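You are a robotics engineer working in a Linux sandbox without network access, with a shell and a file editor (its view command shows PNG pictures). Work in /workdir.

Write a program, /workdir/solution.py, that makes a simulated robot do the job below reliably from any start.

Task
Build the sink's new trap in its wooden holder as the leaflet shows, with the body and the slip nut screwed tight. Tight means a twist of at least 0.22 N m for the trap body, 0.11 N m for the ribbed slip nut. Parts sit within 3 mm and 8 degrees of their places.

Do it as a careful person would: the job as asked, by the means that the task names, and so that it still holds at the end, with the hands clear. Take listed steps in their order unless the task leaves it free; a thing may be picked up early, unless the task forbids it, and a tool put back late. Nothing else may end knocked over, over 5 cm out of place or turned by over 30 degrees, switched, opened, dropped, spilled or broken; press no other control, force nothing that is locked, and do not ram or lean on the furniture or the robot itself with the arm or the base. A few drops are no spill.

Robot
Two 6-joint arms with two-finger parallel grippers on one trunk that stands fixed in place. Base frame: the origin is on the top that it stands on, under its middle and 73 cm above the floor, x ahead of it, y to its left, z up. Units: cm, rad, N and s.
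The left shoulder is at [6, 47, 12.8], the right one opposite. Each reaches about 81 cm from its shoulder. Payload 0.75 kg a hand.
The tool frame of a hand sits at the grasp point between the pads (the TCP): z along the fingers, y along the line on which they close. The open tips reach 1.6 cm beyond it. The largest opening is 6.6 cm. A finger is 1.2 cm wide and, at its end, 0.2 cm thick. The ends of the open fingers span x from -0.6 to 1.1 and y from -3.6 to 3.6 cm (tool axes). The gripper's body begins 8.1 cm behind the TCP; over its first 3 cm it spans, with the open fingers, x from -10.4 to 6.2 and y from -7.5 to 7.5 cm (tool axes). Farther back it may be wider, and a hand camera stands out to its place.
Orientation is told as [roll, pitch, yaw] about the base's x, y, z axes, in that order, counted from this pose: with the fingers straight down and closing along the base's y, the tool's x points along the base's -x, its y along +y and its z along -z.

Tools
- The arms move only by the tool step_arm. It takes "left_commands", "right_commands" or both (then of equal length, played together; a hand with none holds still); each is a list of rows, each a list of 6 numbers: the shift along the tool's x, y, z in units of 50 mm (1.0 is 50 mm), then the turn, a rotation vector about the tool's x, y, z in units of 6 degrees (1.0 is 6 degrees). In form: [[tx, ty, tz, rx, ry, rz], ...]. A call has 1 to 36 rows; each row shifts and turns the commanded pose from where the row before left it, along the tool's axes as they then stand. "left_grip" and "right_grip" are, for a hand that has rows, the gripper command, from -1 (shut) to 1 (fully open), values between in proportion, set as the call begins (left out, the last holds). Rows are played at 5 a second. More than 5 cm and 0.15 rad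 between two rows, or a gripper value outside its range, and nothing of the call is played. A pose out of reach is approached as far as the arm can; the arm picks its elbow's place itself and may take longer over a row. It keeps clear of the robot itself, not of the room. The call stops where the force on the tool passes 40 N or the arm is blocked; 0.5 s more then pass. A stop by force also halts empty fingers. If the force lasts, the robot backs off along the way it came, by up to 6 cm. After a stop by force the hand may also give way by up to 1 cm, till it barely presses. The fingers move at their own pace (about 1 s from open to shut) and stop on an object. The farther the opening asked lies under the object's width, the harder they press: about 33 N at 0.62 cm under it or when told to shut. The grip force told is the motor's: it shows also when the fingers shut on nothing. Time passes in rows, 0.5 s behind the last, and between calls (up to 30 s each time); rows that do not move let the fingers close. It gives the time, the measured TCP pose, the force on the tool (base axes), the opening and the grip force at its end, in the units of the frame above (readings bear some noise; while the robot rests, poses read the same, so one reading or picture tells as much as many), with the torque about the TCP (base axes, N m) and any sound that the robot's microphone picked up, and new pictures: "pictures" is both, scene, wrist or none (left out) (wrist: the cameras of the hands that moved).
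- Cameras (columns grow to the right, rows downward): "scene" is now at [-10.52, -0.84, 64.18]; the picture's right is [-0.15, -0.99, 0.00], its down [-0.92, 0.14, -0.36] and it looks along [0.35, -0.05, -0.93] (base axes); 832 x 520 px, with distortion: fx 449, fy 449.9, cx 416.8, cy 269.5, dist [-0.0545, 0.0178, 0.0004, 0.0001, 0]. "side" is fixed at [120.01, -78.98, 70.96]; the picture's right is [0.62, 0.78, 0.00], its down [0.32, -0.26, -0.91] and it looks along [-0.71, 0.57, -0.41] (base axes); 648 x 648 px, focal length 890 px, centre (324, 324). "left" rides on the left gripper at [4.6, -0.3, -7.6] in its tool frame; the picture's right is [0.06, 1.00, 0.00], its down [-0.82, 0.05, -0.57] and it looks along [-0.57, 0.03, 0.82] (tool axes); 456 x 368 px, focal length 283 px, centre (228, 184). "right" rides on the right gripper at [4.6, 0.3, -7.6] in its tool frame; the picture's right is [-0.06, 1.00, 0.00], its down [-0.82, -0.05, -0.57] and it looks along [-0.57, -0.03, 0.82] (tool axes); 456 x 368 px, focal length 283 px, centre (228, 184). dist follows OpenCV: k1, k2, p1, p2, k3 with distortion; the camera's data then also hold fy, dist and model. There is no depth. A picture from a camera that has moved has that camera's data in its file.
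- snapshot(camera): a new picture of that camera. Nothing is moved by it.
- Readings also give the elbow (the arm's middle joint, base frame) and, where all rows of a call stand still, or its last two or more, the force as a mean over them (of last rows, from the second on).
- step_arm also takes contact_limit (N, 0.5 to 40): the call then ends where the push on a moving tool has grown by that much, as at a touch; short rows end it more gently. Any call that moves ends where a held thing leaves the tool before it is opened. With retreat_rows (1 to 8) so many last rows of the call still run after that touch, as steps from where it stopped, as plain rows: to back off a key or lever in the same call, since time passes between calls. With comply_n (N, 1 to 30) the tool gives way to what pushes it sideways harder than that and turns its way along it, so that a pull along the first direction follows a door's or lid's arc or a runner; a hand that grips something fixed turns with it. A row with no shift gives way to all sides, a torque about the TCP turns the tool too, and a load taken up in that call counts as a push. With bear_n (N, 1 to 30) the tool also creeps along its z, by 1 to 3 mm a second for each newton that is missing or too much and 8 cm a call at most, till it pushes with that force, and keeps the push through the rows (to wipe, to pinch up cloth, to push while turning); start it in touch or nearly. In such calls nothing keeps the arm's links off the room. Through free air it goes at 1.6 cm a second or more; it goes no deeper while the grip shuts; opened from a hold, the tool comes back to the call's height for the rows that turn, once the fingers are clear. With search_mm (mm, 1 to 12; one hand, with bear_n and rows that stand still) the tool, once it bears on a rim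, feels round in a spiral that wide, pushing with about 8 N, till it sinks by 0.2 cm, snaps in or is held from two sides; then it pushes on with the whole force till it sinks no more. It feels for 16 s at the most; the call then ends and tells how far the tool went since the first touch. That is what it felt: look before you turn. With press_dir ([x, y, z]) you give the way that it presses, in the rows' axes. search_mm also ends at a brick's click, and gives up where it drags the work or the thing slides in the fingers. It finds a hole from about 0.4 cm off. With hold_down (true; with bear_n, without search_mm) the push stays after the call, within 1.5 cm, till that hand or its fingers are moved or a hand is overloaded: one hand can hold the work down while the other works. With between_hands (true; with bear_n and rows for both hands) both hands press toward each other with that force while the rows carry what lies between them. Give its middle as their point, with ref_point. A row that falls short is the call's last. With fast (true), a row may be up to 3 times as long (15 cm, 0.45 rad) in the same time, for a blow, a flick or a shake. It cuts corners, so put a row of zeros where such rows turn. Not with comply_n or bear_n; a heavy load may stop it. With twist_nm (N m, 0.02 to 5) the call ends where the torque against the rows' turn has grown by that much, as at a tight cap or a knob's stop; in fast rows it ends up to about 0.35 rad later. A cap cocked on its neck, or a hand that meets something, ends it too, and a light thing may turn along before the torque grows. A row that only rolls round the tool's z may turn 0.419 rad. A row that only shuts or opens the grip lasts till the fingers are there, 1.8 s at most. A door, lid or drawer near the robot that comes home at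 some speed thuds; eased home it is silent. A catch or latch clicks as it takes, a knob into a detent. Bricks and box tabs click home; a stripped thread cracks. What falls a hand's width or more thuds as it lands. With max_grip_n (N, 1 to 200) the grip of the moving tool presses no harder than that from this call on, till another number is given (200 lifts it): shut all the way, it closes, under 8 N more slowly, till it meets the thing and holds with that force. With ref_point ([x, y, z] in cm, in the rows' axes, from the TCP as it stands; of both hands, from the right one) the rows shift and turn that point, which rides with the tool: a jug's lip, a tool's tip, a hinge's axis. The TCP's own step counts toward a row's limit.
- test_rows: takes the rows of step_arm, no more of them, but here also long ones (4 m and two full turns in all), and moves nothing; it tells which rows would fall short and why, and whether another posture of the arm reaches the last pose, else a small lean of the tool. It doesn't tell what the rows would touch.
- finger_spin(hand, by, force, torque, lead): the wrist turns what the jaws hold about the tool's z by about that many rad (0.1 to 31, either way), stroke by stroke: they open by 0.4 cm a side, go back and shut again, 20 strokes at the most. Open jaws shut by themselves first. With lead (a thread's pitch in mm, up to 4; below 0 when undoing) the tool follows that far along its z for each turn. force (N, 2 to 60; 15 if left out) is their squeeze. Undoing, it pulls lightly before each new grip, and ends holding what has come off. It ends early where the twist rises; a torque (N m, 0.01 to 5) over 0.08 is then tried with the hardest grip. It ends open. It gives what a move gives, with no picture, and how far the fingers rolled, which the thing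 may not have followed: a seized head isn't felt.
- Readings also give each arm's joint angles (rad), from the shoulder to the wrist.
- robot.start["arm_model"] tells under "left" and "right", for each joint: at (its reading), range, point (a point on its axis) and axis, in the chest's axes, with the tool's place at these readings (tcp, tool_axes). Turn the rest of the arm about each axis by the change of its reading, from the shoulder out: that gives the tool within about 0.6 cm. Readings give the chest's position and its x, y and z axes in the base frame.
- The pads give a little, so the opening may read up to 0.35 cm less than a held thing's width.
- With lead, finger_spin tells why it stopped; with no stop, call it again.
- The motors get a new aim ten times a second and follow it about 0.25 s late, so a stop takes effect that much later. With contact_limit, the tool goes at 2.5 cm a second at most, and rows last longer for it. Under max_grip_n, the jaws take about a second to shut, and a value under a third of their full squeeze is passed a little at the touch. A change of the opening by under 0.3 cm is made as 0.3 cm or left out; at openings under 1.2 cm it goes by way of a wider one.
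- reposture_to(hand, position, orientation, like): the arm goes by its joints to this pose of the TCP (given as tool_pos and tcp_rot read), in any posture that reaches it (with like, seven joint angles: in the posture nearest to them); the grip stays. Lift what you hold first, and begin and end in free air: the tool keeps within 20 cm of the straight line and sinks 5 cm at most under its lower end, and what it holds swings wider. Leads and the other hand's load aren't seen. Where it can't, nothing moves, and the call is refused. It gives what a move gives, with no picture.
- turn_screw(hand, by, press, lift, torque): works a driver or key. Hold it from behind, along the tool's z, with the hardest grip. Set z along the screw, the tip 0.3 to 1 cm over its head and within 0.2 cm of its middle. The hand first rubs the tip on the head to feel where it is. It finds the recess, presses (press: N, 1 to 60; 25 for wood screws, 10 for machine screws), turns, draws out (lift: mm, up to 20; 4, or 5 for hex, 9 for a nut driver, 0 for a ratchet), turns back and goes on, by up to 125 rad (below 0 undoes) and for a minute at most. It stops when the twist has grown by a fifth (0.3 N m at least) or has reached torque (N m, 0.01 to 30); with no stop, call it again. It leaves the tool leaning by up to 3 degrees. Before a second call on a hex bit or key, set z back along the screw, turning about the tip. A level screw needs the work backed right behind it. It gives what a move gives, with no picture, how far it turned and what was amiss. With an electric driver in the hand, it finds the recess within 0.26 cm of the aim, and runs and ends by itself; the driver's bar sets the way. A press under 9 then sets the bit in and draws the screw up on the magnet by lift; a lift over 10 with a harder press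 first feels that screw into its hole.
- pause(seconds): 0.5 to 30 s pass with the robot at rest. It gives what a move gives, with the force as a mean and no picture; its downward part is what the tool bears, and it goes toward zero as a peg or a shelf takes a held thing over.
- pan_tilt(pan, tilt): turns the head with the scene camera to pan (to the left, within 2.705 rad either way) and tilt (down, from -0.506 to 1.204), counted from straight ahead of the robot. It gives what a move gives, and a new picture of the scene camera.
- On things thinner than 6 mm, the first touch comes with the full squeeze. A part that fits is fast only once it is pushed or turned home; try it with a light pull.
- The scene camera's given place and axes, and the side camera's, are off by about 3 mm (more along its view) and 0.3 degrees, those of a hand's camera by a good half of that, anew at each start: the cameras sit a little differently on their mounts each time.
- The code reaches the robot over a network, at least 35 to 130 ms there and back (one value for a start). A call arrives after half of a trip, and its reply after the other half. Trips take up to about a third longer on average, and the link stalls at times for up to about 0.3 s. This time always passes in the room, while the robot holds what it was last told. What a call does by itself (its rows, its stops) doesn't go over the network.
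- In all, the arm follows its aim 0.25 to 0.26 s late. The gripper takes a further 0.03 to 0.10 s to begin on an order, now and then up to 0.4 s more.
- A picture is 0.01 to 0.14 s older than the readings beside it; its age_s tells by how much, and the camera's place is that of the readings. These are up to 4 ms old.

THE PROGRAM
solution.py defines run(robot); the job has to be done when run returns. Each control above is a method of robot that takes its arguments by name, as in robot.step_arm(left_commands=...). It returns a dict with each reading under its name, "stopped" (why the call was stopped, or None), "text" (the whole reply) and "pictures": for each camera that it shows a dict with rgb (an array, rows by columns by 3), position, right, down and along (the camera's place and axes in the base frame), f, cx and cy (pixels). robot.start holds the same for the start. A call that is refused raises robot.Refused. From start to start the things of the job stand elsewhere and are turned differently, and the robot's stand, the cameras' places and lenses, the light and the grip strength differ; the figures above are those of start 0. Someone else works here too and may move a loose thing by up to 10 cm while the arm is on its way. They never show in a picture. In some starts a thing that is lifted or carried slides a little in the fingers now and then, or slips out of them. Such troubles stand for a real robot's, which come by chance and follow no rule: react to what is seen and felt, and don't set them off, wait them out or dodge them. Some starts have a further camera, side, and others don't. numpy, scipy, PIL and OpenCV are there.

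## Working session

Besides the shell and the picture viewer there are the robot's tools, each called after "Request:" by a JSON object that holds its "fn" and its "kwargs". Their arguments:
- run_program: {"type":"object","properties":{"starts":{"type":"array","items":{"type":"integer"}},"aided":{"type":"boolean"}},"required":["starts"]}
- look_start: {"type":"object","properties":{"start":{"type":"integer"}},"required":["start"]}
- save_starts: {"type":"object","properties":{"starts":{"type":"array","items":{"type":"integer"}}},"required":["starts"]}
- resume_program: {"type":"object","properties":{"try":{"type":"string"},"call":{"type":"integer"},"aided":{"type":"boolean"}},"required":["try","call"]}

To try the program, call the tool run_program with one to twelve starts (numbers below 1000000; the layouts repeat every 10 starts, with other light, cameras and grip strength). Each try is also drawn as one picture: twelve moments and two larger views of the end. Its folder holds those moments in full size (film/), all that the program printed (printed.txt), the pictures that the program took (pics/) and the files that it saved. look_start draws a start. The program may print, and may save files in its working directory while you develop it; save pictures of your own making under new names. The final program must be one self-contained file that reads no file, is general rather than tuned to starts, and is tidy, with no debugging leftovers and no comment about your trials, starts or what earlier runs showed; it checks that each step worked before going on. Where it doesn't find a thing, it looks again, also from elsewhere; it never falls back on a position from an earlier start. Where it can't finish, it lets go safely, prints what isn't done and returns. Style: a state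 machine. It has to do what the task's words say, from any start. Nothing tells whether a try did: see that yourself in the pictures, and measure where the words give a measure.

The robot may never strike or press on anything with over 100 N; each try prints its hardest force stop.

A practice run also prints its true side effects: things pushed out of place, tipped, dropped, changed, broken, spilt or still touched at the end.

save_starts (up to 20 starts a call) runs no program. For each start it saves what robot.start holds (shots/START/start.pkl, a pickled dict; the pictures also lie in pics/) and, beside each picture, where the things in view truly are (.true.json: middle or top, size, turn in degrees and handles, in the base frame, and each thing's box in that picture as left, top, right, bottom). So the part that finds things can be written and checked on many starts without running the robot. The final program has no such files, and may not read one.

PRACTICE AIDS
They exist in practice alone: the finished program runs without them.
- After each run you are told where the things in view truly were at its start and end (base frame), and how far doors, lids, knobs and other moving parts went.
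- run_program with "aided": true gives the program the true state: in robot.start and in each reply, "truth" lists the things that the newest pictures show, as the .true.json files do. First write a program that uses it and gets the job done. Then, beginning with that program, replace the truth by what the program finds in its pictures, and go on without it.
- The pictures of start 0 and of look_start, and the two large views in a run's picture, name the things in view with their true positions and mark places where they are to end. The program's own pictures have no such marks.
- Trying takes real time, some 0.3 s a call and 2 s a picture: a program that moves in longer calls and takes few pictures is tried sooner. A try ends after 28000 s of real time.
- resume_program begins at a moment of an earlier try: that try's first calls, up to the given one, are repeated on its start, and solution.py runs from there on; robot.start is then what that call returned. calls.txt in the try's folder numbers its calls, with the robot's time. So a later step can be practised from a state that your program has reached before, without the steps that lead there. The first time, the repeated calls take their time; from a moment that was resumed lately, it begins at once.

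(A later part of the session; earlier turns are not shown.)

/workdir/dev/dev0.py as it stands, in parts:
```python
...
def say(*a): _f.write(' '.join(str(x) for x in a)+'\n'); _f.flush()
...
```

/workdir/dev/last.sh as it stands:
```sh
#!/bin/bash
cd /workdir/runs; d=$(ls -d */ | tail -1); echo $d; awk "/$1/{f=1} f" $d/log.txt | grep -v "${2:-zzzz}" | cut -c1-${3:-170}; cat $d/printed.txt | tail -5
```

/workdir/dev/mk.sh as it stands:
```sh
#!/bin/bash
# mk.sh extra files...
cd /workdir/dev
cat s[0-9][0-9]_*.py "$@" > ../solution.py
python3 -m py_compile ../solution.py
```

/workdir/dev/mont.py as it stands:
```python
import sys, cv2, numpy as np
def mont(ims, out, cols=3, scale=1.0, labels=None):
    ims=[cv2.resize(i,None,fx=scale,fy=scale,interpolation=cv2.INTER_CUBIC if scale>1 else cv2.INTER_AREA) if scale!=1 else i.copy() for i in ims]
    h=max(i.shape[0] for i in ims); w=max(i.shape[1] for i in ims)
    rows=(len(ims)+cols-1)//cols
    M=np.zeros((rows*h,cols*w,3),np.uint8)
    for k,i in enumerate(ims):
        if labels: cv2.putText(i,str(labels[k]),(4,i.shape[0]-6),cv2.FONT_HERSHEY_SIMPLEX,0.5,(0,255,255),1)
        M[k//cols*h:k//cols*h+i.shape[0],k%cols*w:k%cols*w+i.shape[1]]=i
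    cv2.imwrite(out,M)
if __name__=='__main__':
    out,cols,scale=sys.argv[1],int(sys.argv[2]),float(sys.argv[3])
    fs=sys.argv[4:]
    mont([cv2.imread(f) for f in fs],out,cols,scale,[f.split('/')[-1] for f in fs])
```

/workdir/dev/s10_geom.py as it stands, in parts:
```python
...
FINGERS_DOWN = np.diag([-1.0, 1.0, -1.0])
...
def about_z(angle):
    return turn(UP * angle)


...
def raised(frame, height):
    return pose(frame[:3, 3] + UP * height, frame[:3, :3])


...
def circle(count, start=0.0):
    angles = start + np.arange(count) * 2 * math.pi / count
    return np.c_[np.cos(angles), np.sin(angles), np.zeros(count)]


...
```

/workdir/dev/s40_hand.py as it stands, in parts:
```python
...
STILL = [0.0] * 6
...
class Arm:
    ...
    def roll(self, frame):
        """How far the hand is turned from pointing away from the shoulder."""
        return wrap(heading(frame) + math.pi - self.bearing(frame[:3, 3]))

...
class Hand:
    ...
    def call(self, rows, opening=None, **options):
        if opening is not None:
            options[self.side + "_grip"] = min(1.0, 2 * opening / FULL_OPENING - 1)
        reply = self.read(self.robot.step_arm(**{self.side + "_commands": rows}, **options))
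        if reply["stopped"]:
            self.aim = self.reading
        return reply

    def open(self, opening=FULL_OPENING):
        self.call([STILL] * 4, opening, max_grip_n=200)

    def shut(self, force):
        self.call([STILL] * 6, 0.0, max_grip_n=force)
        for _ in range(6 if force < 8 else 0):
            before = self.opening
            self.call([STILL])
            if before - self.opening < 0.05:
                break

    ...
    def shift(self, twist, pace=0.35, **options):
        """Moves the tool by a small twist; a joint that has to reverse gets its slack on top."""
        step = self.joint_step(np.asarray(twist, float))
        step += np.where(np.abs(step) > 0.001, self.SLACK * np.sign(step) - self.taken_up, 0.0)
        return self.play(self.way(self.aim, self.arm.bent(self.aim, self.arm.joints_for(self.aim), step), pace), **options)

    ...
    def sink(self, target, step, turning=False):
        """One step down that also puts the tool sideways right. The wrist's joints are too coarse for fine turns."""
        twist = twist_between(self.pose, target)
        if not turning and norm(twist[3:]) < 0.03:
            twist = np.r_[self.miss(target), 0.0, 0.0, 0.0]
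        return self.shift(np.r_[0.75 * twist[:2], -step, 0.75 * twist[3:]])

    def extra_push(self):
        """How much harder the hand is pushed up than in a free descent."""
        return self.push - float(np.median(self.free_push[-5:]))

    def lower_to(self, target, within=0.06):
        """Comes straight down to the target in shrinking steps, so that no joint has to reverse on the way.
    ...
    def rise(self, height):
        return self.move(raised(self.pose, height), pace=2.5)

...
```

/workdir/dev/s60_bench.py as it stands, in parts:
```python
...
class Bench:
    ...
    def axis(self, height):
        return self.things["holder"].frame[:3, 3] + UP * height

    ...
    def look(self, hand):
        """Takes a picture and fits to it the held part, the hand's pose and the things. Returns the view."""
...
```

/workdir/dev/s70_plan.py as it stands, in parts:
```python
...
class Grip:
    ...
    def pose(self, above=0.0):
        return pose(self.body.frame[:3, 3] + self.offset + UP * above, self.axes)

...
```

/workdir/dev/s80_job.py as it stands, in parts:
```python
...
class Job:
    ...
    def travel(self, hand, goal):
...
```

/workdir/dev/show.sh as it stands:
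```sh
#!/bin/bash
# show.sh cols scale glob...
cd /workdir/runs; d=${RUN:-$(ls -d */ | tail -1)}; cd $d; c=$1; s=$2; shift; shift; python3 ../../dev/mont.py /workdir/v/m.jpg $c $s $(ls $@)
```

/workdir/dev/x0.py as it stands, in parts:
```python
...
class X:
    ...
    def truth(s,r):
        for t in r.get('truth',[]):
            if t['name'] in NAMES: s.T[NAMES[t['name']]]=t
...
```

```bash
cd /workdir/runs; for s in 133 134; do awk '/cup pick/{f=1} /seal recover/{if(f) exit} f' 045_start$s/log.txt | grep -v "^      rise" | cut -c1-330; echo; done
```

```text
== cup pick call 15 t 41 real 81 cpu 19 left est [ 9.86 32.17 -0.  ] 0.0deg true [10.3, 32.3, 3.0] yaw 32.0 tilt 0
      move l reach 16 z 9 roll -2.1 sag [ 2.4 -1.3  0.5] [ 0. -1. -0.] miss [-3.1  0.7 -3.8]
   look 5 l rest 0.81/31 cup 0.83/235 | d 0.7mm 0.2deg 0.1s
      yaw True 32.5
      move l reach 15 z 12 roll -0.1 sag [4.6 1.6 0.9] [ 0.5 -0.3  0.4] miss [ 1.5 -1.4 -0.8]
   look 6 l holder 0.88/332 rest 0.88/86 body 0.92/110 cup 0.91/182 fitting 0.62/88 pipe 0.92/12 seal 0.75/163 | d 0.5mm 0.1deg 0.4s
      lower [0.5 0.5 0.3] mm F1.0 
   look 7 l holder 0.88/294 rest 0.87/94 body 0.97/59 cup 0.95/213 fitting 0.62/98 seal 0.82/179 | d 0.6mm 0.2deg 0.4s
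      lower [ 0.8 -0.4 -0.3] mm F2.8 
   look 8 l holder 0.88/157 rest 0.85/108 body 0.96/25 cup 0.96/269 fitting 0.71/38 seal 0.82/196 | d 0.6mm 0.1deg 0.3s
      shut w5.68
      move l reach 16 z 13 roll -0.1 sag [-0.7  1.7 -4.6] [ 0.6  0.3 -0.2] miss [-0.   0.5 -1.8]
   look 9 l [cup 0.96/258 at [0.31 0.   5.96] ax [0.1 0.2]] holder 0.85/333 rest 0.89/38 body 0.95/91 fitting 0.64/83 pipe 0.00/12 seal 0.68/80 | d 0.4mm 0.1deg 0.3s
== cup place call 33 t 71 real 118 cpu 21 left  true [10.4, 32.4, 9.4] yaw 31.0 tilt 0
      move l reach 44 z 11 roll -0.1 sag [-1.2  4.2 -0.8] [ 0.8  0.7 -0. ] miss [1.7 1.1 5.9]
   look 10 l [cup 0.93/259 at [0.31 0.   5.95] ax [0.1 0.1]] holder 0.85/92 body 1.00/22 nut 0.88/83 fitting 1.00/15 pipe 0.96/26 | d 0.4mm 0.1deg 0.3s
      lower [ 0.1 -0.1 -1. ] mm F1.2 
   look 11 l [cup 0.94/259 at [0.31 0.   5.95] ax [0.1 0.1]] holder 0.91/121 nut 0.78/18 fitting 1.00/12 pipe 0.69/13 | d 0.3mm 0.0deg 0.3s
      land (-0.0 0.1 17.8|0) (0.0 0.2 16.3|2) (-0.1 0.1 13.9|2) (-0.3 0.4 11.4|2) (-0.1 0.1 9.3|2) (-0.1 -0.3 6.3|2) (0.0 -0.5 4.1|2) (-0.2 0.1 2.5|2) (0.1 -0.4 1.0|7) (0.2 -0.5 1.0|10)
== cup check call 51 t 92 real 156 cpu 21 left  true [16.0, 5.0, 3.6] yaw 29.0 tilt 0
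      move l reach 44 z 12 roll -0.1 sag [  0.6   0.9 -11.8] [0.6 1.6 0. ] miss [-0.5 -1.1 -0. ]
   look 12 l holder 0.94/208 body 1.00/17 nut 0.82/80 fitting 1.00/14 pipe 0.96/45 cup 0.88/201 | d 0.5mm 0.0deg 0.3s
== seal choose call 54 t 96 real 161 cpu 22 left est [-0.01 -0.03  0.65] 0.2deg true [16.0, 5.0, 3.6] yaw 29.0 tilt 0
      grip left lean 0.00 roll 1.5 0.1s
== seal pick call 55 t 96 real 161 cpu 22 left est [14.19 21.5   1.2 ] 0.0deg true [14.7, 21.6, 1.4] yaw -74.0 tilt 0
      open 1.40 w1.43
      move l reach 24 z 9 roll 1.4 sag [4.  0.2 1.2] [ 0.6 -0.3 -0.6] miss [ 0.2  1.3 -0.9]
   look 13 l holder 0.70/20 rest 0.66/67 seal 0.87/247 | d 0.5mm 0.1deg 0.2s
      lower [-0.3 -0.6 -1.2] mm F2.0 
   look 14 l rest 0.58/69 seal 0.83/272 | d 0.2mm 0.1deg 0.2s
      lower [-0.3  0.4 -0.5] mm F1.9 
   look 15 l rest 0.85/68 seal 0.80/309 | d 0.1mm 0.1deg 0.2s
      shut w0.31
      move l reach 24 z 9 roll 1.4 sag [-2.   0.3 -4.8] [ 0.5  0.7 -0.2] miss [-1.9  1.  -2.1]
   look 16 l [seal 0.81/244 at [ 0.31 -2.67  1.4 ] ax [0.7 1.4]] holder 0.80/10 rest 0.67/69 | d 0.2mm 0.1deg 0.2s
== seal place call 72 t 123 real 196 cpu 23 left  true [14.5, 21.8, 7.7] yaw -75.0 tilt 1
      move l reach 44 z 11 roll -0.1 sag [-1.3  3.9 -0.9] [0.7 0.3 0.8] miss [2.7 1.1 3.2]
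   look 17 l [seal 0.77/244 at [ 0.31 -2.67  1.42] ax [0.3 1.6]] holder 0.89/114 body 0.99/78 nut 0.00/24 cup 0.89/115 | d 0.4mm 0.1deg 0.3s
      lower [-0.3  0.8 -1.8] mm F-0.3 
   look 18 l [seal 0.78/245 at [ 0.31 -2.67  1.44] ax [0.3 1.8]] holder 0.87/106 body 1.00/40 cup 0.88/134 | d 0.2mm 0.0deg 0.2s
      land (0.3 1.2 4.4|-2) (0.3 -0.0 2.6|0) (1.1 -2.5 1.3|3) (1.1 -2.6 1.3|6)
== seal check call 85 t 142 real 231 cpu 24 left  true [16.0, 4.7, 6.9] yaw -165.0 tilt 1
      open 2.60 w2.50
      move l reach 44 z 12 roll -0.1 sag [-3.2  0.9 -9.5] [0.6 1.6 0.4] miss [-1.8  1.4  1.7]
      move l reach 44 z 14 roll -0.1 sag [ -1.4   1.  -10.6] [0.7 1.6 0.3] miss [ 0.1 -0.8 -0.7]
   look 19 l holder 0.91/162 body 0.97/101 nut 0.89/82 pipe 0.78/101 cup 0.82/150 seal 0.51/181 | d 0.2mm 0.1deg 0.3s
      darkness 0.79
      move l reach 35 z 12 roll -0.1 sag [ 1.2  5.8 -2.7] [0.8 0.3 0.7] miss [ 2.7  1.4 -1.1]
   look 20 l holder 0.81/334 body 1.00/27 nut 0.68/25 washer 0.87/31 fitting 0.62/60 pipe 0.75/83 cup 0.86/170 seal 0.48/120 | d 0.3mm 0.1deg 0.4s
      darkness 0.38
      move l reach 40 z 12 roll 1.1 sag [-2.8  5.1 -2.2] [0.7 0.4 0.1] miss [ 0.9  0.4 -0.8]
   look 21 l holder 0.82/291 rest 0.88/64 body 0.88/152 fitting 0.93/101 pipe 0.72/78 cup 0.87/167 seal 0.46/121 | d 0.4mm 0.1deg 0.4s
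      darkness 0.40
      move l reach 40 z 12 roll -1.3 sag [-1.3  0.1  0.3] [0.6 0.2 0. ] miss [-0.7 -1.7  2.2]
   look 22 l holder 0.76/329 rest 1.00/35 body 0.96/51 washer 0.82/49 fitting 0.73/63 pipe 0.79/14 cup 0.85/145 seal 0.46/116 | d 0.7mm 0.1deg 0.4s
!! setback while at check (seal): it does not sit in its place

== cup pick call 15 t 34 real 71 cpu 18 left est [ 8.1  10.51  0.  ] 0.0deg true [8.4, 10.6, 3.0] yaw -116.0 tilt 0
      move l reach 29 z 9 roll -0.0 sag [-0.4  4.8 -7.6] [ 1.2  1.3 -0.2] miss [ 1.4  0.7 -3.6]
   look 5 l holder 0.83/316 cup 0.87/231 body 0.00/25 | d 1.2mm 0.2deg 0.2s
      yaw True 3.5
      move l reach 37 z 13 roll -0.0 sag [-4.5  3.8 -8. ] [ 1.3  1.4 -0.2] miss [-0.3  1.2  0.7]
   look 6 l holder 0.88/405 cup 0.91/181 washer 0.85/54 body 0.91/67 nut 0.68/25 fitting 0.59/81 pipe 0.58/45 | d 0.2mm 0.1deg 0.4s
      lower [-0.2  0.7 -0.7] mm F2.1 
   look 7 l holder 0.86/418 cup 0.92/213 washer 0.75/32 body 1.00/34 fitting 0.61/46 pipe 0.82/17 | d 0.4mm 0.1deg 0.4s
      lower [0.5 0.2 0.4] mm F2.3 
   look 8 l holder 0.85/413 cup 0.93/282 body 1.00/14 fitting 0.55/11 | d 0.5mm 0.0deg 0.3s
      shut w5.66
      move l reach 37 z 14 roll -0.0 sag [ -3.8   2.3 -14.8] [ 1.2  2.4 -0. ] miss [-1.  -0.3 -0.1]
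   look 9 l [cup 0.94/270 at [0.25 0.01 5.99] ax [0.3 0.2]] holder 0.83/202 washer 0.83/54 body 0.91/64 nut 0.68/19 fitting 0.62/81 pipe 0.56/43 | d 0.7mm 0.2deg 0.4s
== cup place call 33 t 58 real 103 cpu 20 left  true [8.4, 10.6, 9.5] yaw -116.0 tilt 0
      move l reach 48 z 12 roll 1.4 sag [-3.5  2.2 -8.8] [ 1.1  1.3 -0.6] miss [ 1.5 -0.3  2.7]
   look 10 l [cup 0.95/269 at [0.25 0.02 5.99] ax [ 0.3 -0. ]] holder 0.93/122 | d 0.5mm 0.3deg 0.1s
      lower [-0.2 -0.3  0.4] mm F-0.5 
   look 11 l [cup 0.97/269 at [0.25 0.02 5.99] ax [ 0.3 -0. ]] holder 0.93/133 | d 0.4mm 0.1deg 0.2s
      land (0.7 -1.5 19.3|1) (0.8 -0.5 15.9|1) (0.6 1.0 12.8|2) (0.1 0.1 12.0|1) (-0.0 -0.4 8.9|2) (-0.1 -0.3 6.5|2) (-0.3 0.1 4.0|1) (-0.4 0.1 1.7|2) (-0.3 -0.1 0.3|7) (-0.2 -0.1 0.3|8)
== cup check call 52 t 82 real 146 cpu 21 left  true [10.9, 0.0, 3.6] yaw -29.0 tilt 0
      move l reach 48 z 13 roll 1.4 sag [ -4.2   3.2 -20.7] [ 1.1  2.6 -0.2] miss [-0.   0.5 -0.3]
   look 12 l holder 0.88/196 cup 0.92/199 | d 0.3mm 0.1deg 0.2s
== seal choose call 55 t 87 real 153 cpu 21 left est [-0.03 -0.02  0.63] 0.2deg true [11.0, 0.0, 3.6] yaw -29.0 tilt 0
      grip left lean 0.00 roll 1.4 0.0s
== seal pick call 56 t 87 real 154 cpu 21 left est [10.19 24.94  1.2 ] 0.0deg true [10.4, 25.3, 1.4] yaw -89.0 tilt 0
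      open 1.40 w1.36
      move l reach 20 z 9 roll 1.3 sag [ 1.5  3.2 -2.4] [ 1.1  0.5 -0.1] miss [ 1.2 -1.4 -0.1]
   look 13 l rest 0.93/71 seal 0.88/258 | d 1.4mm 0.1deg 0.2s
      lower [ 0.1  0.  -0.1] mm F2.4 
   look 14 l rest 0.64/72 seal 0.83/270 | d 0.2mm 0.1deg 0.2s
      lower [-0.1  0.1 -1.1] mm F2.1 
   look 15 l rest 0.70/71 seal 0.82/312 | d 0.3mm 0.1deg 0.2s
      shut w0.28
      move l reach 20 z 10 roll 1.3 sag [-4.3  4.  -6.2] [ 1.2  1.3 -0.1] miss [0.2 0.1 0.5]
   look 16 l [seal 0.80/249 at [ 0.31 -2.64  1.34] ax [0.5 1.9]] rest 0.63/75 | d 0.2mm 0.0deg 0.1s
== seal place call 70 t 109 real 182 cpu 22 left  true [10.5, 25.4, 8.0] yaw -89.0 tilt 1
      move l reach 48 z 12 roll -0.2 sag [-3.5  5.  -8.8] [0.9 1.  0.4] miss [-0.5  0.7  1.9]
   look 17 l [seal 0.73/247 at [ 0.32 -2.65  1.36] ax [0.4 1.7]] holder 0.96/107 cup 0.83/119 | d 1.0mm 0.1deg 0.2s
      lower [-0.5  1.4 -2.4] mm F0.9 
   look 18 l [seal 0.70/248 at [ 0.31 -2.65  1.39] ax [0.1 2.1]] holder 0.95/107 cup 0.90/137 | d 0.3mm 0.1deg 0.2s
      land (-1.4 1.0 5.0|0) (0.5 -0.9 3.1|1) (1.5 -2.1 1.3|8) (1.5 -1.9 1.3|6)
== seal check call 82 t 126 real 215 cpu 23 left  true [11.0, -0.2, 7.0] yaw -179.0 tilt 1
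      open 2.60 w2.58
      move l reach 48 z 13 roll -0.2 sag [ -4.1   3.9 -19.8] [1.2 2.7 0.2] miss [-0.3  0.6  0.9]
      move l reach 48 z 15 roll -0.2 sag [ -3.3   3.8 -20.3] [1.1 2.6 0.4] miss [-0.   0.3 -0.3]
   look 19 l holder 0.94/180 washer 0.87/69 nut 0.90/83 fitting 0.63/106 cup 0.81/130 seal 0.47/146 | d 0.6mm 0.1deg 0.3s
      darkness 0.55
      move l reach 39 z 13 roll -0.0 sag [ -2.1   4.9 -11.9] [ 1.   2.  -0.3] miss [-0.9  1.2 -2.1]
   look 20 l holder 0.76/350 washer 0.84/57 nut 0.78/46 fitting 0.63/86 pipe 0.66/38 cup 0.83/174 seal 0.61/77 | d 0.4mm 0.1deg 0.4s
      darkness 0.57
      move l reach 38 z 15 roll 0.6 sag [ -0.3   3.9 -11.4] [ 1.   1.6 -0.3] miss [-0.1 -0.3 -0.8]
   look 21 l holder 0.71/292 washer 0.87/53 fitting 0.62/81 cup 0.81/127 seal 0.49/100 | d 0.7mm 0.1deg 0.3s
      darkness 0.29
      move l reach 44 z 13 roll -1.2 sag [-3.8  0.2 -6.8] [1.1 0.9 0.3] miss [ 0.  -1.   3.3]
   look 22 l holder 0.71/334 nut 0.89/73 fitting 0.63/38 pipe 0.46/79 cup 0.89/142 seal 0.46/121 | d 1.1mm 0.4deg 0.4s
!! setback while at check (seal): it does not sit in its place
```

```bash
cd /workdir/runs; python3 ../dev/mont.py /workdir/v/m.jpg 3 0.55 045_start133/o018* 045_start133/o019* 045_start133/o021* 045_start134/o018* 045_start134/o019* 045_start134/o020*; for d in 04[25]_start*; do echo $d $(awk '/seal place/{f=1} /seal check/{if(f) exit} f' $d/log.txt | grep "land\|look" | tail -2 | sed 's/ holder.*//' | cut -c1-200); done
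```

```text
042_start111 look 18 l [seal 0.76/235 at [0.32 2.69 1.41] ax [ 0. -1.8]] land (0.3 0.5 6.4|2) (0.2 0.7 4.0|3) (0.3 0.6 1.1|3) (0.0 0.2 0.9|7)
042_start112 look 18 l [seal 0.80/239 at [ 0.3 -2.67 1.49] ax [0.7 2.4]] land (0.4 0.0 5.4|2) (0.7 -0.7 2.5|2) (0.5 0.2 0.5|5) (0.7 -0.0 0.4|9)
042_start114 look 23 l [seal 0.75/238 at [ 0.34 -2.66 1.39] ax [0.5 1.9]] land (-0.9 0.3 5.6|2) (-0.1 -0.5 4.1|1) (0.2 -0.9 1.8|3) (2.0 -1.4 1.6|10)
042_start120
042_start123
042_start2 look 19 l [seal 0.79/240 at [ 0.32 -2.65 1.5 ] ax [-0.8 -0.2]] land (-0.4 0.5 4.9|2) (-0.3 0.3 3.6|2) (0.1 -0.5 1.1|4) (0.5 -0.7 0.9|12)
045_start130 look 19 r [seal 0.73/240 at [0.32 2.67 1.4 ] ax [ 0.3 -1.5]] land (-0.2 0.4 4.1|2) (0.0 0.8 1.8|5) (0.2 0.9 1.8|7)
045_start131 look 18 l [seal 0.76/223 at [0.34 2.68 1.47] ax [ 0.2 -0.9]] land (-0.5 -0.7 6.6|2) (-0.8 -0.5 4.1|1) (-1.1 0.3 1.9|2) (-0.1 -0.3 1.2|4) (-0.1 -0.6 1.0|9)
045_start132 look 18 l [seal 0.77/235 at [ 0.3 -2.67 1.42] ax [0.5 1.9]] land (-0.8 0.2 4.1|3) (0.6 -0.5 1.1|6) (0.7 -0.5 1.0|8)
045_start133 look 18 l [seal 0.78/245 at [ 0.31 -2.67 1.44] ax [0.3 1.8]] land (0.3 1.2 4.4|-2) (0.3 -0.0 2.6|0) (1.1 -2.5 1.3|3) (1.1 -2.6 1.3|6)
045_start134 look 18 l [seal 0.70/248 at [ 0.31 -2.65 1.39] ax [0.1 2.1]] land (-1.4 1.0 5.0|0) (0.5 -0.9 3.1|1) (1.5 -2.1 1.3|8) (1.5 -1.9 1.3|6)
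045_start135 look 18 l [seal 0.77/236 at [ 0.3 -2.66 1.33] ax [0. 1.4]] land (1.4 -0.3 4.2|2) (0.6 -0.4 2.6|4) (0.7 -0.4 2.5|8)
```

View /workdir/v/m.jpg

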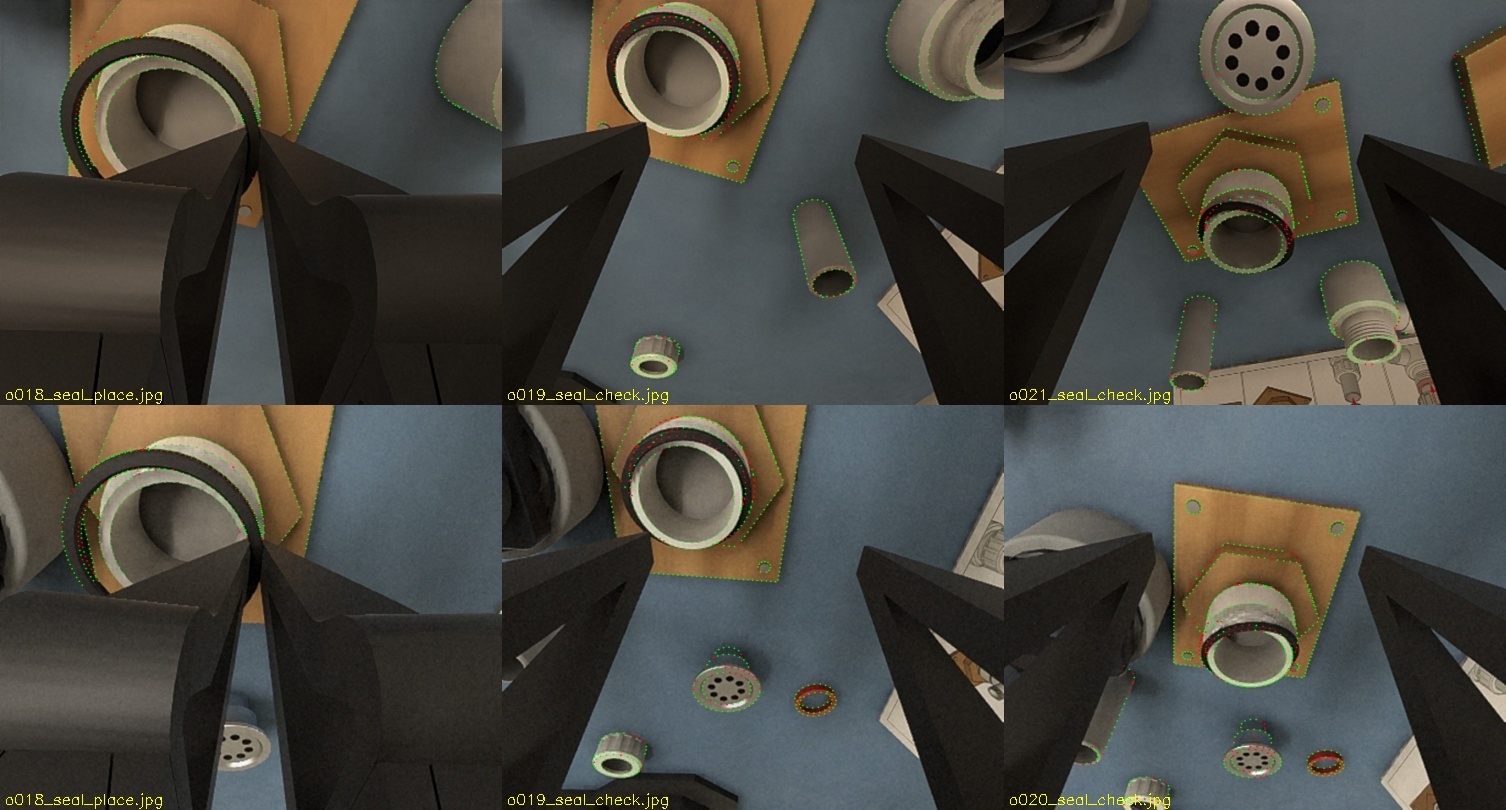

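```bash
cd /workdir/dev; cat patch_seal.py; cat queue.txt; cd ../runs; for d in 0[23]*_start*; do [ -f $d/log.txt ] && grep -q "seal place" $d/log.txt && echo $d $(awk '/seal place/{f=1} /seal check/{if(f) exit} f' $d/log.txt | grep "land\|lower" | tail -1 | cut -c1-150) $(grep -A8 "seal check" $d/log.txt | grep -m1 darkness) $(grep -m1 "body choose" $d/log.txt | sed 's/.*true/true/'); done | cut -c1-260 | tail -42; awk '/seal recover/{f=1} f' 045_start133/log.txt | grep -v "^      rise\|^      move" | cut -c1-200 | head -40
```

```text
def exp():
    P=nextparam(); say('PARAM',P)
    hand,bench=job.hand,job.bench; guide=bench.things['cup']
    def seat(above=0.0): return guide.frame @ pose(UP*(6.6-guide.frame[2,3]+above))
    turned=job.planner.best_of(hand,job.planner.putting_options(hand,seat(),3.0,bench.stack+['holder']))
    def tool(above=0.0):
        t=seat(above)@turned@inverse(hand.held.frame); side=np.sign(hand.held.frame[1,3])
        t=t@pose(axes=turn([side*math.radians(P.get('tilt',0)),0,0]))
        # keep the gripped wall point where it was
        t0=seat(above)@turned@inverse(hand.held.frame); g=np.array([0.35,0,1.6]); t[:3,3]+=carry(t0,g)-carry(t,g)
        t[:3,3]+=t0[:3,0]*P.get('x',0)+t0[:3,1]*side*P.get('y',0); return t
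    job.travel(hand,tool(3.0)); job.see_hold(); hand.lower_to(tool(0.9+math.radians(P.get('tilt',0))*5)); job.see_hold()
    hand.land(tool()); bench.look(hand); say('TRUE',job.robot.truth['seal'])
    b=hand.held; b.frame,hand.held=hand.pose@b.frame,None; bench.things['seal']=b; bench.stack.append('seal'); bench.loosen('seal',5.16)
    hand.open(P.get('open',2.6)); bench.look(hand); t=job.robot.truth['seal']; say('TRUE',t['centre'],t['tilt'])
    hand.rise(4.0); hand.open(); bench.look(hand); t=job.robot.truth['seal']; say('RESULT',P,t['centre'],t['tilt'])
state=exp
33
dict(y=0.22)
dict(y=-0.22)
dict(x=0.22)
dict(y=0.1,x=-0.15)
026_start4 land (-0.1 -0.3 6.1|2) (-0.1 -0.4 3.7|2) (-0.5 0.5 1.2|3) (0.1 -0.3 1.2|6) true [6.5, 5.7] z-0.3 yaw -146.0 tilt 159
037_start1 land (0.1 -0.6 5.2|2) (-0.0 -0.1 3.1|2) (-0.5 -0.2 2.2|5) (-0.9 -0.3 1.8|11) true [16.1, 5.0] z5.2 yaw -2.0 tilt 0
037_start2 land (0.1 0.7 5.4|3) (-0.1 0.1 2.1|2) (0.0 -0.1 0.9|2) (0.1 -0.1 -1.0|6) (0.3 -0.3 -1.0|9) true [11.0, 10.0] z5.2 yaw -161.0 tilt 0
038_start2 land (-0.4 0.5 4.8|2) (-0.1 -0.2 2.5|2) (-0.1 -0.3 0.6|4) (1.0 -0.9 0.2|9) darkness 0.94 true [11.0, 10.0] z5.2 yaw -166.0 tilt 0
039_start103 land (-0.4 0.1 7.5|3) (-0.4 -0.3 5.4|2) (-0.6 -0.0 1.9|1) (-0.2 -0.5 0.6|5) (0.9 -0.9 0.2|9) darkness 0.91 true [16.0, 5.0] z5.2 yaw -162.0 tilt 0
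039_start105 land (0.2 0.2 4.6|2) (0.3 -0.2 2.8|2) (-0.1 0.5 -0.1|4) (-0.4 0.1 -0.2|8) darkness 0.91 true [16.0, 5.0] z5.2 yaw -167.0 tilt 0
039_start106 land (0.2 -0.9 3.0|0) (-0.3 -0.3 1.6|2) (-0.1 0.3 1.0|3) (-0.6 0.8 0.9|4) (-0.9 1.7 0.7|6) darkness 0.88 true [9.0, 10.0] z5.2 yaw 5.0 tilt 0
== seal recover call 99 t 164 real 259 cpu 26 left est [15.46  4.9   5.16] 1.5deg true [16.0, 4.9, 6.2] yaw -162.0 tilt 15
== seal choose call 100 t 166 real 260 cpu 26 left est [-0.07  0.01  0.64] 0.2deg true [15.9, 5.0, 3.6] yaw 30.0 tilt 0
== seal examine call 100 t 166 real 260 cpu 26 left est [15.46  4.9   5.16] 1.5deg true [16.0, 4.9, 6.2] yaw -162.0 tilt 15
   look 23 l holder 0.87/275 body 0.89/131 nut 0.87/68 washer 0.79/34 fitting 0.96/73 pipe 0.75/71 cup 0.83/114 | d 0.4mm 0.1deg 0.3s
      stray 24 -> 0.48 [15.4  4.8  6.4] tilt 13 h -73 0.78/112 | 0.47 [15.5  4.6  5.5] tilt 12 h -89 0.70/73 | 0.46 [15.4  4.9  6.5] tilt 14 h -73 0.74/113 1.2s
   look 25 l holder 0.82/282 rest 0.87/90 body 0.92/142 fitting 0.93/58 pipe 0.82/74 cup 0.91/128 seal 0.70/119 | d 0.4mm 0.1deg 0.4s
== seal choose call 107 t 177 real 275 cpu 28 left est [-0.06  0.01  0.63] 0.3deg true [15.9, 5.0, 3.6] yaw 30.0 tilt 0
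      grip left lean 0.25 roll -1.5 0.6s
== seal pick call 108 t 177 real 278 cpu 30 left est [15.42  4.82  5.96] 14.1deg true [16.0, 4.9, 6.2] yaw -162.0 tilt 15
      open 1.40 w1.45
   look 26 l holder 0.85/148 rest 0.83/36 fitting 0.76/66 cup 0.91/124 seal 0.69/166 | d 0.5mm 0.3deg 0.3s
      lower [-0.6 -0.2  0.4] mm F1.1 
   look 27 l holder 0.83/138 rest 0.85/40 fitting 0.81/63 cup 0.87/119 seal 0.61/192 | d 0.7mm 0.1deg 0.3s
      lower [0.5 0.2 0.7] mm F1.4 
   look 28 l holder 0.87/119 rest 0.74/35 fitting 0.80/50 cup 0.82/132 seal 0.59/264 | d 0.5mm 0.0deg 0.3s
      shut w0.61
   look 29 l [seal 0.48/260 at [0.35 2.31 2.65] ax [ 9.6 -0.2]] holder 0.69/144 rest 0.97/36 cup 0.21/117 | d 0.3mm 0.1deg 0.5s
== seal place call 123 t 212 real 321 cpu 32 left  true [15.9, 5.1, 11.5] yaw -162.0 tilt 33
   look 30 l [seal 0.28/234 at [0.35 2.31 2.65] ax [ 9.6 -0.2]] holder 0.88/146 body 1.00/17 fitting 0.78/27 cup 0.25/105 | d 0.2mm 0.1deg 0.7s
!! setback while at place (seal): the held part is not seen as expected
== seal recover call 126 t 218 real 332 cpu 33 left  true [16.3, 5.0, 10.4] yaw -72.0 tilt 20
      shut w0.35
== seal place call 128 t 222 real 338 cpu 33 left  true [16.3, 5.0, 11.9] yaw -72.0 tilt 20
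   look 31 l [seal 0.35/235 at [0.35 2.31 2.65] ax [ 9.6 -0.2]] holder 0.90/145 body 1.00/16 nut 0.00/8 fitting 0.78/23 cup 0.27/105 | d 0.3mm 0.1deg 0.7s
!! setback while at place (seal): the held part is not seen as expected
== seal recover call 131 t 223 real 343 cpu 33 left  true [16.4, 4.9, 10.4] yaw -72.0 tilt 20
      shut w0.35
== seal set_down call 133 t 227 real 349 cpu 33 left  true [16.4, 5.0, 11.6] yaw -72.0 tilt 20
      free spot [27. 33.  0.] tilt 0 lean 0.17 roll 0.1 0.5s
   look 32 l [seal 0.33/236 at [0.35 2.31 2.65] ax [ 9.6 -0.2]]  | d 0.0mm 0.0deg 0.3s
      lower [0.1 1.  0. ] mm F1.8 
      land (0.7 0.9 2.7|3) (0.0 0.2 0.2|2) (-0.1 0.0 -2.2|2) (0.0 -0.3 -4.7|3)
      open 2.60 w2.62
== seal choose call 146 t 247 real 382 cpu 34 left est [-0.07 -0.    0.65] 0.1deg true [15.4, 4.4, 4.3] yaw 57.0 tilt 37
== seal examine call 146 t 247 real 382 cpu 34 left est [27.   32.97 -0.47] 0.0deg true [27.7, 33.3, 0.2] yaw -32.0 tilt 0
   look 33 l rest 0.74/39 body 0.77/22 | d 0.4mm 0.1deg 0.1s
      stray 34 -> 0.75 [27.2 33.3  0.2] tilt 0 h -11 0.82/159 | 0.08 [41.2 27.4  0.4] tilt 5 h -31 0.23/48 | 0.05 [27.3 33.7  0.2] tilt 0 h -78 0.39/159 0.7s
   look 35 l seal 0.78/186 | d 0.7mm 0.2deg 0.1s
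== seal choose call 153 t 257 real 394 cpu 36 left est [-0.07 -0.    0.65] 0.1deg true [15.4, 4.4, 4.3] yaw 57.0 tilt 37
      grip left lean 0.00 roll -0.1 0.2s
```

```bash
cd /workdir/runs; for d in 0[23]*_start*; do [ -f $d/log.txt ] && grep -q "RESULT" $d/log.txt && echo $d "$(grep ' land ' $d/log.txt | tail -1 | awk '{print $(NF-2),$(NF-1),$NF}')" $(grep RESULT $d/log.txt); done | cut -c1-200; grep "seal check\|body choose" 04[0-5]*/log.txt | grep -v "133\|134" | sed 's/call.*true/true/' | head -50
```

```text
030_start4 (-0.3 -0.3 1.1|7) RESULT {} [10.9, 0.0, 5.4] 0
031_start4 (1.7 -0.3 0.5|7) RESULT {'y': 0.1} [10.9, 0.0, 5.4] 0
032_start4 (0.3 -0.7 -2.3|10) RESULT {'y': -0.1} [11.0, 0.0, 5.4] 0
033_start4 (0.3 -0.6 0.6|9) RESULT {'x': 0.1} [10.9, -0.1, 5.4] 0
034_start4 (1.2 -0.6 0.7|9) RESULT {'y': 0.22} [11.0, 0.0, 5.4] 0
035_start4 (0.2 -0.6 -3.6|9) RESULT {'y': -0.22} [11.3, 0.0, 6.4] 20
036_start4 (1.5 -1.0 0.9|6) RESULT {'x': 0.22} [10.9, -0.1, 5.4] 0
041_start100/log.txt:== seal check true [9.0, -10.0] z6.6 yaw 167.0 tilt 2
041_start100/log.txt:== body choose true [9.0, -10.0] z5.2 yaw 166.0 tilt 0
041_start107/log.txt:== seal check true [13.9, -5.0] z6.6 yaw 172.0 tilt 1
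041_start108/log.txt:== seal check true [16.1, -5.0] z6.7 yaw 164.0 tilt 1
041_start108/log.txt:== body choose true [16.0, -5.1] z5.2 yaw 165.0 tilt 0
041_start109/log.txt:== seal check true [13.9, -4.9] z6.6 yaw -9.0 tilt 2
041_start109/log.txt:== body choose true [14.0, -5.0] z5.0 yaw -8.0 tilt 14
042_start111/log.txt:== seal check true [16.1, 5.0] z6.6 yaw 2.0 tilt 1
042_start111/log.txt:== body choose true [16.0, 5.0] z5.2 yaw 3.0 tilt 0
042_start112/log.txt:== seal check true [10.9, 10.0] z6.6 yaw -162.0 tilt 1
042_start114/log.txt:== seal check true [11.1, -0.2] z6.6 yaw 179.0 tilt 1
042_start114/log.txt:== body choose true [11.0, 0.0] z5.2 yaw 180.0 tilt 0
042_start2/log.txt:== seal check true [10.9, 9.9] z6.7 yaw -161.0 tilt 1
042_start2/log.txt:== body choose true [11.0, 10.0] z5.2 yaw -161.0 tilt 0
042_start2/log.txt:== body choose true [11.0, 10.0] z5.2 yaw -161.0 tilt 0
042_start2/log.txt:== body choose true [11.0, 10.0] z5.2 yaw -161.0 tilt 0
044_start105/log.txt:== body choose true [-1.7, 20.8, 3.4] yaw -33.0 tilt 0
044_start105/log.txt:== body choose true [5.6, 11.4, 2.5] yaw -153.0 tilt 90
044_start105/log.txt:== body choose true [5.6, 11.4, 2.5] yaw -153.0 tilt 90
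044_start105/log.txt:== body choose true [30.2, 40.8, 2.5] yaw -74.0 tilt 90
044_start105/log.txt:== body choose true [30.2, 40.8, 2.5] yaw -74.0 tilt 90
044_start105/log.txt:== body choose true [30.9, 41.3, 3.4] yaw -33.0 tilt 0
044_start105/log.txt:== body choose true [30.9, 41.3, 3.4] yaw -33.0 tilt 0
044_start108/log.txt:== body choose true [7.1, 23.2, 3.4] yaw -51.0 tilt 0
044_start108/log.txt:== body choose true [-85.4, 29.7, -70.5] yaw 87.0 tilt 90
044_start108/log.txt:== body choose true [-85.4, 29.7, -70.5] yaw 87.0 tilt 90
044_start108/log.txt:== body choose true [-85.4, 29.7, -70.5] yaw 87.0 tilt 90
044_start108/log.txt:== body choose true [-85.4, 29.7, -70.5] yaw 87.0 tilt 90
044_start108/log.txt:== body choose true [-85.4, 29.7, -70.5] yaw 87.0 tilt 90
044_start108/log.txt:== body choose true [-85.4, 29.7, -70.5] yaw 87.0 tilt 90
044_start108/log.txt:== body choose true [-85.4, 29.7, -70.5] yaw 87.0 tilt 90
044_start108/log.txt:== body choose true [-85.4, 29.7, -70.5] yaw 87.0 tilt 90
044_start108/log.txt:== body choose true [-85.4, 29.7, -70.5] yaw 87.0 tilt 90
044_start108/log.txt:== body choose true [-85.4, 29.7, -70.5] yaw 87.0 tilt 90
044_start108/log.txt:== body choose true [-85.4, 29.7, -70.5] yaw 87.0 tilt 90
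044_start108/log.txt:== body choose true [-85.4, 29.7, -70.5] yaw 87.0 tilt 90
044_start108/log.txt:== body choose true [-85.4, 29.7, -70.5] yaw 87.0 tilt 90
044_start108/log.txt:== body choose true [-85.4, 29.7, -70.5] yaw 87.0 tilt 90
044_start108/log.txt:== body choose true [-85.4, 29.7, -70.5] yaw 87.0 tilt 90
044_start108/log.txt:== body choose true [-85.4, 29.7, -70.5] yaw 87.0 tilt 90
044_start108/log.txt:== body choose true [-85.4, 29.7, -70.5] yaw 87.0 tilt 90
044_start108/log.txt:== body choose true [-85.4, 29.7, -70.5] yaw 87.0 tilt 90
044_start108/log.txt:== body choose true [-85.4, 29.7, -70.5] yaw 87.0 tilt 90
044_start108/log.txt:== body choose true [-85.4, 29.7, -70.5] yaw 87.0 tilt 90
044_start108/log.txt:== body choose true [-85.4, 29.7, -70.5] yaw 87.0 tilt 90
044_start108/log.txt:== body choose true [-85.4, 29.7, -70.5] yaw 87.0 tilt 90
044_start108/log.txt:== body choose true [-85.4, 29.7, -70.5] yaw 87.0 tilt 90
044_start108/log.txt:== body choose true [-85.4, 29.7, -70.5] yaw 87.0 tilt 90
044_start108/log.txt:== body choose true [-85.4, 29.7, -70.5] yaw 87.0 tilt 90
044_start108/log.txt:== body choose true [-85.4, 29.7, -70.5] yaw 87.0 tilt 90
```

```bash
cd /workdir/dev; echo "045_start133 107" > resume.txt; cat > patch.py <<'E'
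def exp():
    hand,bench=job.hand,job.bench; body=bench.things['seal']
    def T(tag): bench.look(hand); t=job.robot.truth['seal']; say('TRUE',tag,t['centre'],t['tilt'],job.robot.truth['cup']['centre'])
    low=math.atan2(body.frame[1,2],body.frame[0,2]); say('low side',math.degrees(low),body.frame[:3,3]-bench.axis(0))
    tools=[pose(bench.axis(6.9),about_z(low+s*math.pi/2)@FINGERS_DOWN) for s in (-1,1)]
    tool=min(tools,key=lambda t:abs(hand.arm.roll(t)))
    hand.open(); job.travel(hand,raised(tool,5.0)); T('hover'); hand.lower_to(raised(tool,2.0)); T('near'); hand.lower_to(tool); T('down')
    for w in (5.9,5.5):
        hand.call([STILL]*4,w,max_grip_n=8); say('w',hand.opening); T('shut')
        hand.open(); T('open')
    hand.rise(4.0); T('end')
state=exp
E
./mk.sh dev0.py dev1.py
```

```text
(no output)
```

Request:
{"fn": "resume_program", "kwargs": {"try": "045_start133", "call": 107, "aided": true}}

```text
start 133: the program ran to its end; ended at 212 s after 23 calls; force stops 0; side effects: none; picture: runs/046_start133/film.png
truly, at the start (base frame, cm): trap cup middle [10.3, 32.3, 3.0], turned 32.0 degrees; black seal middle [14.7, 21.6, 1.4], turned -74.0 degrees; inlet pipe middle [28.4, -3.9, 3.8], turned -33.0 degrees; red washer middle [3.7, -23.0, 0.4], turned -175.0 degrees; steel waste fitting middle [7.1, 8.3, 2.0], turned -96.0 degrees; trap body middle [30.1, 12.2, 3.4], turned 54.0 degrees; ribbed slip nut middle [19.5, -28.3, 1.2], turned 127.0 degrees; trap leaflet middle [49.5, 8.7, 13.3], turned -89.0 degrees; seal rest middle [14.7, 21.6, 0.6], turned -74.0 degrees
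truly, at the end (base frame, cm): trap cup middle [16.0, 5.0, 3.6], turned 32.0 degrees; black seal middle [16.0, 4.9, 6.2], turned -160.0 degrees; inlet pipe middle [28.4, -3.9, 3.8], turned -33.0 degrees; red washer middle [3.7, -23.0, 0.4], turned -175.0 degrees; steel waste fitting middle [7.1, 8.3, 2.0], turned -96.0 degrees; trap body middle [30.1, 12.2, 3.4], turned 54.0 degrees; ribbed slip nut middle [19.5, -28.3, 1.2], turned 127.0 degrees; seal rest middle [14.6, 21.8, 0.6], turned -74.0 degrees; trap leaflet middle [49.5, 8.7, 13.3], turned -89.0 degrees
```

```bash
cd /workdir/dev; ./last.sh "==" "rise\|move" 200; ./show.sh 4 0.42 'o*.jpg'
```

```text
046_start133/
== seal exp call 107 t 177 real 159 cpu 1 left est [15.42  4.82  5.96] 14.1deg 
low side -74.00136305529523 [-0.03 -0.05  5.96]
   look 1 l holder 0.88/206 fitting 0.85/86 cup 0.93/151 seal 0.68/228 | d 0.6mm 0.2deg 0.3s
TRUE hover [16.0, 4.9, 6.2] 15 [15.9, 5.0, 3.6]
      lower [-0.4  0.2 -0.9] mm F1.4 
   look 2 l holder 0.86/193 fitting 0.84/100 cup 0.87/187 seal 0.64/297 | d 0.4mm 0.1deg 0.3s
TRUE near [16.0, 4.9, 6.2] 15 [15.9, 5.0, 3.6]
      lower [ 0.3  0.4 -0.4] mm F1.6 
   look 3 l holder 0.80/206 fitting 0.77/112 cup 0.87/230 seal 0.61/335 | d 0.1mm 0.0deg 0.3s
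TRUE down [16.0, 4.9, 6.2] 15 [15.9, 5.0, 3.6]
w 5.9
   look 4 l holder 0.76/194 fitting 0.80/93 cup 0.87/230 seal 0.56/328 | d 0.0mm 0.0deg 0.3s
TRUE shut [16.0, 4.9, 6.2] 15 [15.9, 5.0, 3.6]
   look 5 l holder 0.74/210 fitting 0.78/116 cup 0.86/230 seal 0.60/338 | d 0.0mm 0.0deg 0.3s
TRUE open [16.0, 4.9, 6.2] 15 [15.9, 5.0, 3.6]
w 5.69
   look 6 l holder 0.79/197 fitting 0.78/85 cup 0.82/251 seal 0.49/318 | d 0.4mm 0.0deg 1.1s
TRUE shut [15.9, 5.0, 6.2] 15 [15.9, 5.0, 3.7]
   look 7 l holder 0.77/214 fitting 0.77/116 cup 0.85/234 seal 0.61/343 | d 0.2mm 0.0deg 1.1s
TRUE open [16.0, 4.9, 6.2] 15 [16.0, 5.0, 3.6]
   look 8 l holder 0.87/205 fitting 0.85/104 cup 0.88/163 seal 0.65/260 | d 0.3mm 0.0deg 0.3s
TRUE end [16.0, 4.9, 6.2] 15 [16.0, 5.0, 3.6]
END todo ['seal', 'body', 'pipe', 'washer', 'nut', 'fitting'] setbacks {'cup': 0, 'seal': 1} calls 130 t 212 real 199
```

View /workdir/v/m.jpg

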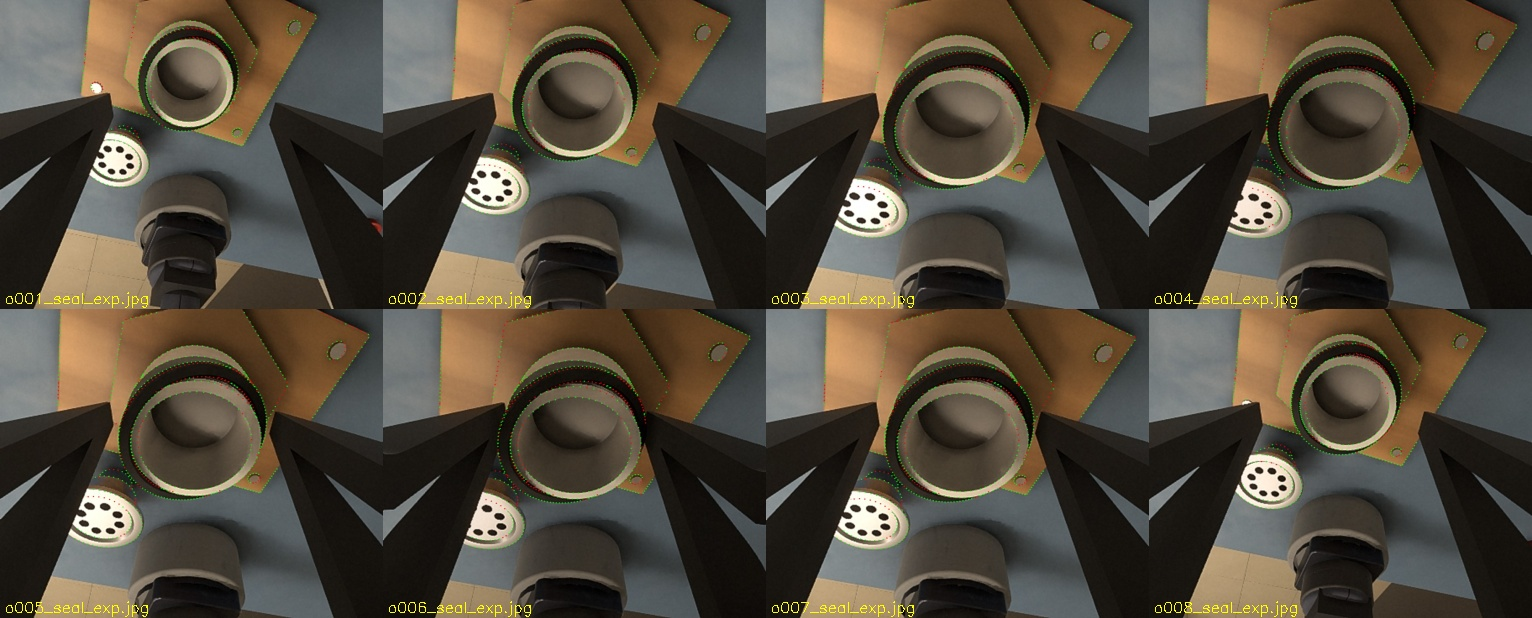

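```bash
cd /workdir/dev; cat > patch.py <<'E'
def exp():
    hand,bench=job.hand,job.bench; body=bench.things['seal']
    def T(tag): bench.look(hand); t=job.robot.truth['seal']; say('TRUE',tag,t['centre'],t['tilt'],job.robot.truth['cup']['centre'],job.robot.truth['cup']['tilt'])
    low=math.atan2(body.frame[1,2],body.frame[0,2]); out=-circle(1,low)[0]
    tools=[pose(bench.axis(0)+out*2.72,about_z(low+s*math.pi/2)@FINGERS_DOWN)@pose((-0.35,0,0)) for s in (-1,1)]
    tool=min(tools,key=lambda t:abs(hand.arm.roll(t)))
    hand.shut(200); job.travel(hand,raised(tool,13.0)); T('hover'); hand.lower_to(raised(tool,9.4)); T('near')
    for i in range(12):
        hand.sink(raised(tool,7),0.2); say('z',hand.pose[2,3]-1.6,hand.extra_push())
        if hand.extra_push()>2: T('touch')
        if hand.extra_push()>7 or hand.pose[2,3]-1.6<6.3: break
    T('pressed')
    for i in range(3):
        hand.shift(np.r_[out*0.12,0,0,0]); say((hand.pose[:3,3]-bench.axis(0))@out,hand.pose[2,3]-1.6,hand.extra_push()); T('drag')
    hand.rise(4.0); T('end')
state=exp
E
./mk.sh dev0.py dev1.py
```

```text
(no output)
```

Request:
{"fn": "resume_program", "kwargs": {"try": "045_start133", "call": 107, "aided": true}}

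```text
start 133: the program ran to its end; ended at 211 s after 25 calls; force stops 0; side effects: none; picture: runs/047_start133/film.png
truly, at the start (base frame, cm): trap cup middle [10.3, 32.3, 3.0], turned 32.0 degrees; black seal middle [14.7, 21.6, 1.4], turned -74.0 degrees; inlet pipe middle [28.4, -3.9, 3.8], turned -33.0 degrees; red washer middle [3.7, -23.0, 0.4], turned -175.0 degrees; steel waste fitting middle [7.1, 8.3, 2.0], turned -96.0 degrees; trap body middle [30.1, 12.2, 3.4], turned 54.0 degrees; ribbed slip nut middle [19.5, -28.3, 1.2], turned 127.0 degrees; trap leaflet middle [49.5, 8.7, 13.3], turned -89.0 degrees; seal rest middle [14.7, 21.6, 0.6], turned -74.0 degrees
truly, at the end (base frame, cm): trap cup middle [16.0, 4.9, 3.6], turned 30.0 degrees; black seal middle [16.0, 5.0, 5.4], turned -163.0 degrees; inlet pipe middle [28.4, -3.9, 3.8], turned -33.0 degrees; red washer middle [3.7, -23.0, 0.4], turned -175.0 degrees; steel waste fitting middle [7.1, 8.3, 2.0], turned -96.0 degrees; trap body middle [30.1, 12.2, 3.4], turned 54.0 degrees; ribbed slip nut middle [19.5, -28.3, 1.2], turned 127.0 degrees; seal rest middle [14.6, 21.8, 0.6], turned -74.0 degrees; trap leaflet middle [49.5, 8.7, 13.3], turned -89.0 degrees
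```

```bash
cd /workdir/dev; ./last.sh "==" "rise\|move\|look" 200
```

```text
047_start133/
== seal exp call 107 t 177 real 0 cpu 0 left est [15.42  4.82  5.96] 14.1deg 
      shut w0.00
TRUE hover [16.0, 4.9, 6.2] 15 [15.9, 5.0, 3.6] 0
      lower [ 0.5  0.1 -0.1] mm F2.4 
TRUE near [16.0, 4.9, 6.2] 15 [15.9, 5.0, 3.6] 0
z 7.606588328080299 -0.2999999999999998
z 7.357491466457127 0.20000000000000018
z 7.197210176189122 0.3999999999999999
z 6.987408782610199 -1.0999999999999999
z 6.739706109383217 0.20000000000000018
z 6.568928944461122 -0.09999999999999987
z 6.368778696454175 -0.5999999999999999
z 6.280197069909294 0.6000000000000001
TRUE pressed [16.0, 5.0, 5.4] 0 [16.0, 4.9, 3.6] 0
2.800156887367272 6.120807259999223 0.5
TRUE drag [16.0, 5.0, 5.4] 0 [16.0, 4.9, 3.6] 0
2.940585340364411 5.914639665645428 -0.09999999999999987
TRUE drag [16.0, 5.0, 5.4] 0 [16.0, 4.9, 3.6] 0
3.179408132303511 5.674709595184234 -0.3999999999999999
TRUE drag [16.0, 5.0, 5.4] 0 [16.0, 4.9, 3.6] 0
TRUE end [16.0, 5.0, 5.4] 0 [16.0, 4.9, 3.6] 0
END todo ['seal', 'body', 'pipe', 'washer', 'nut', 'fitting'] setbacks {'cup': 0, 'seal': 1} calls 132 t 211 real 39
```

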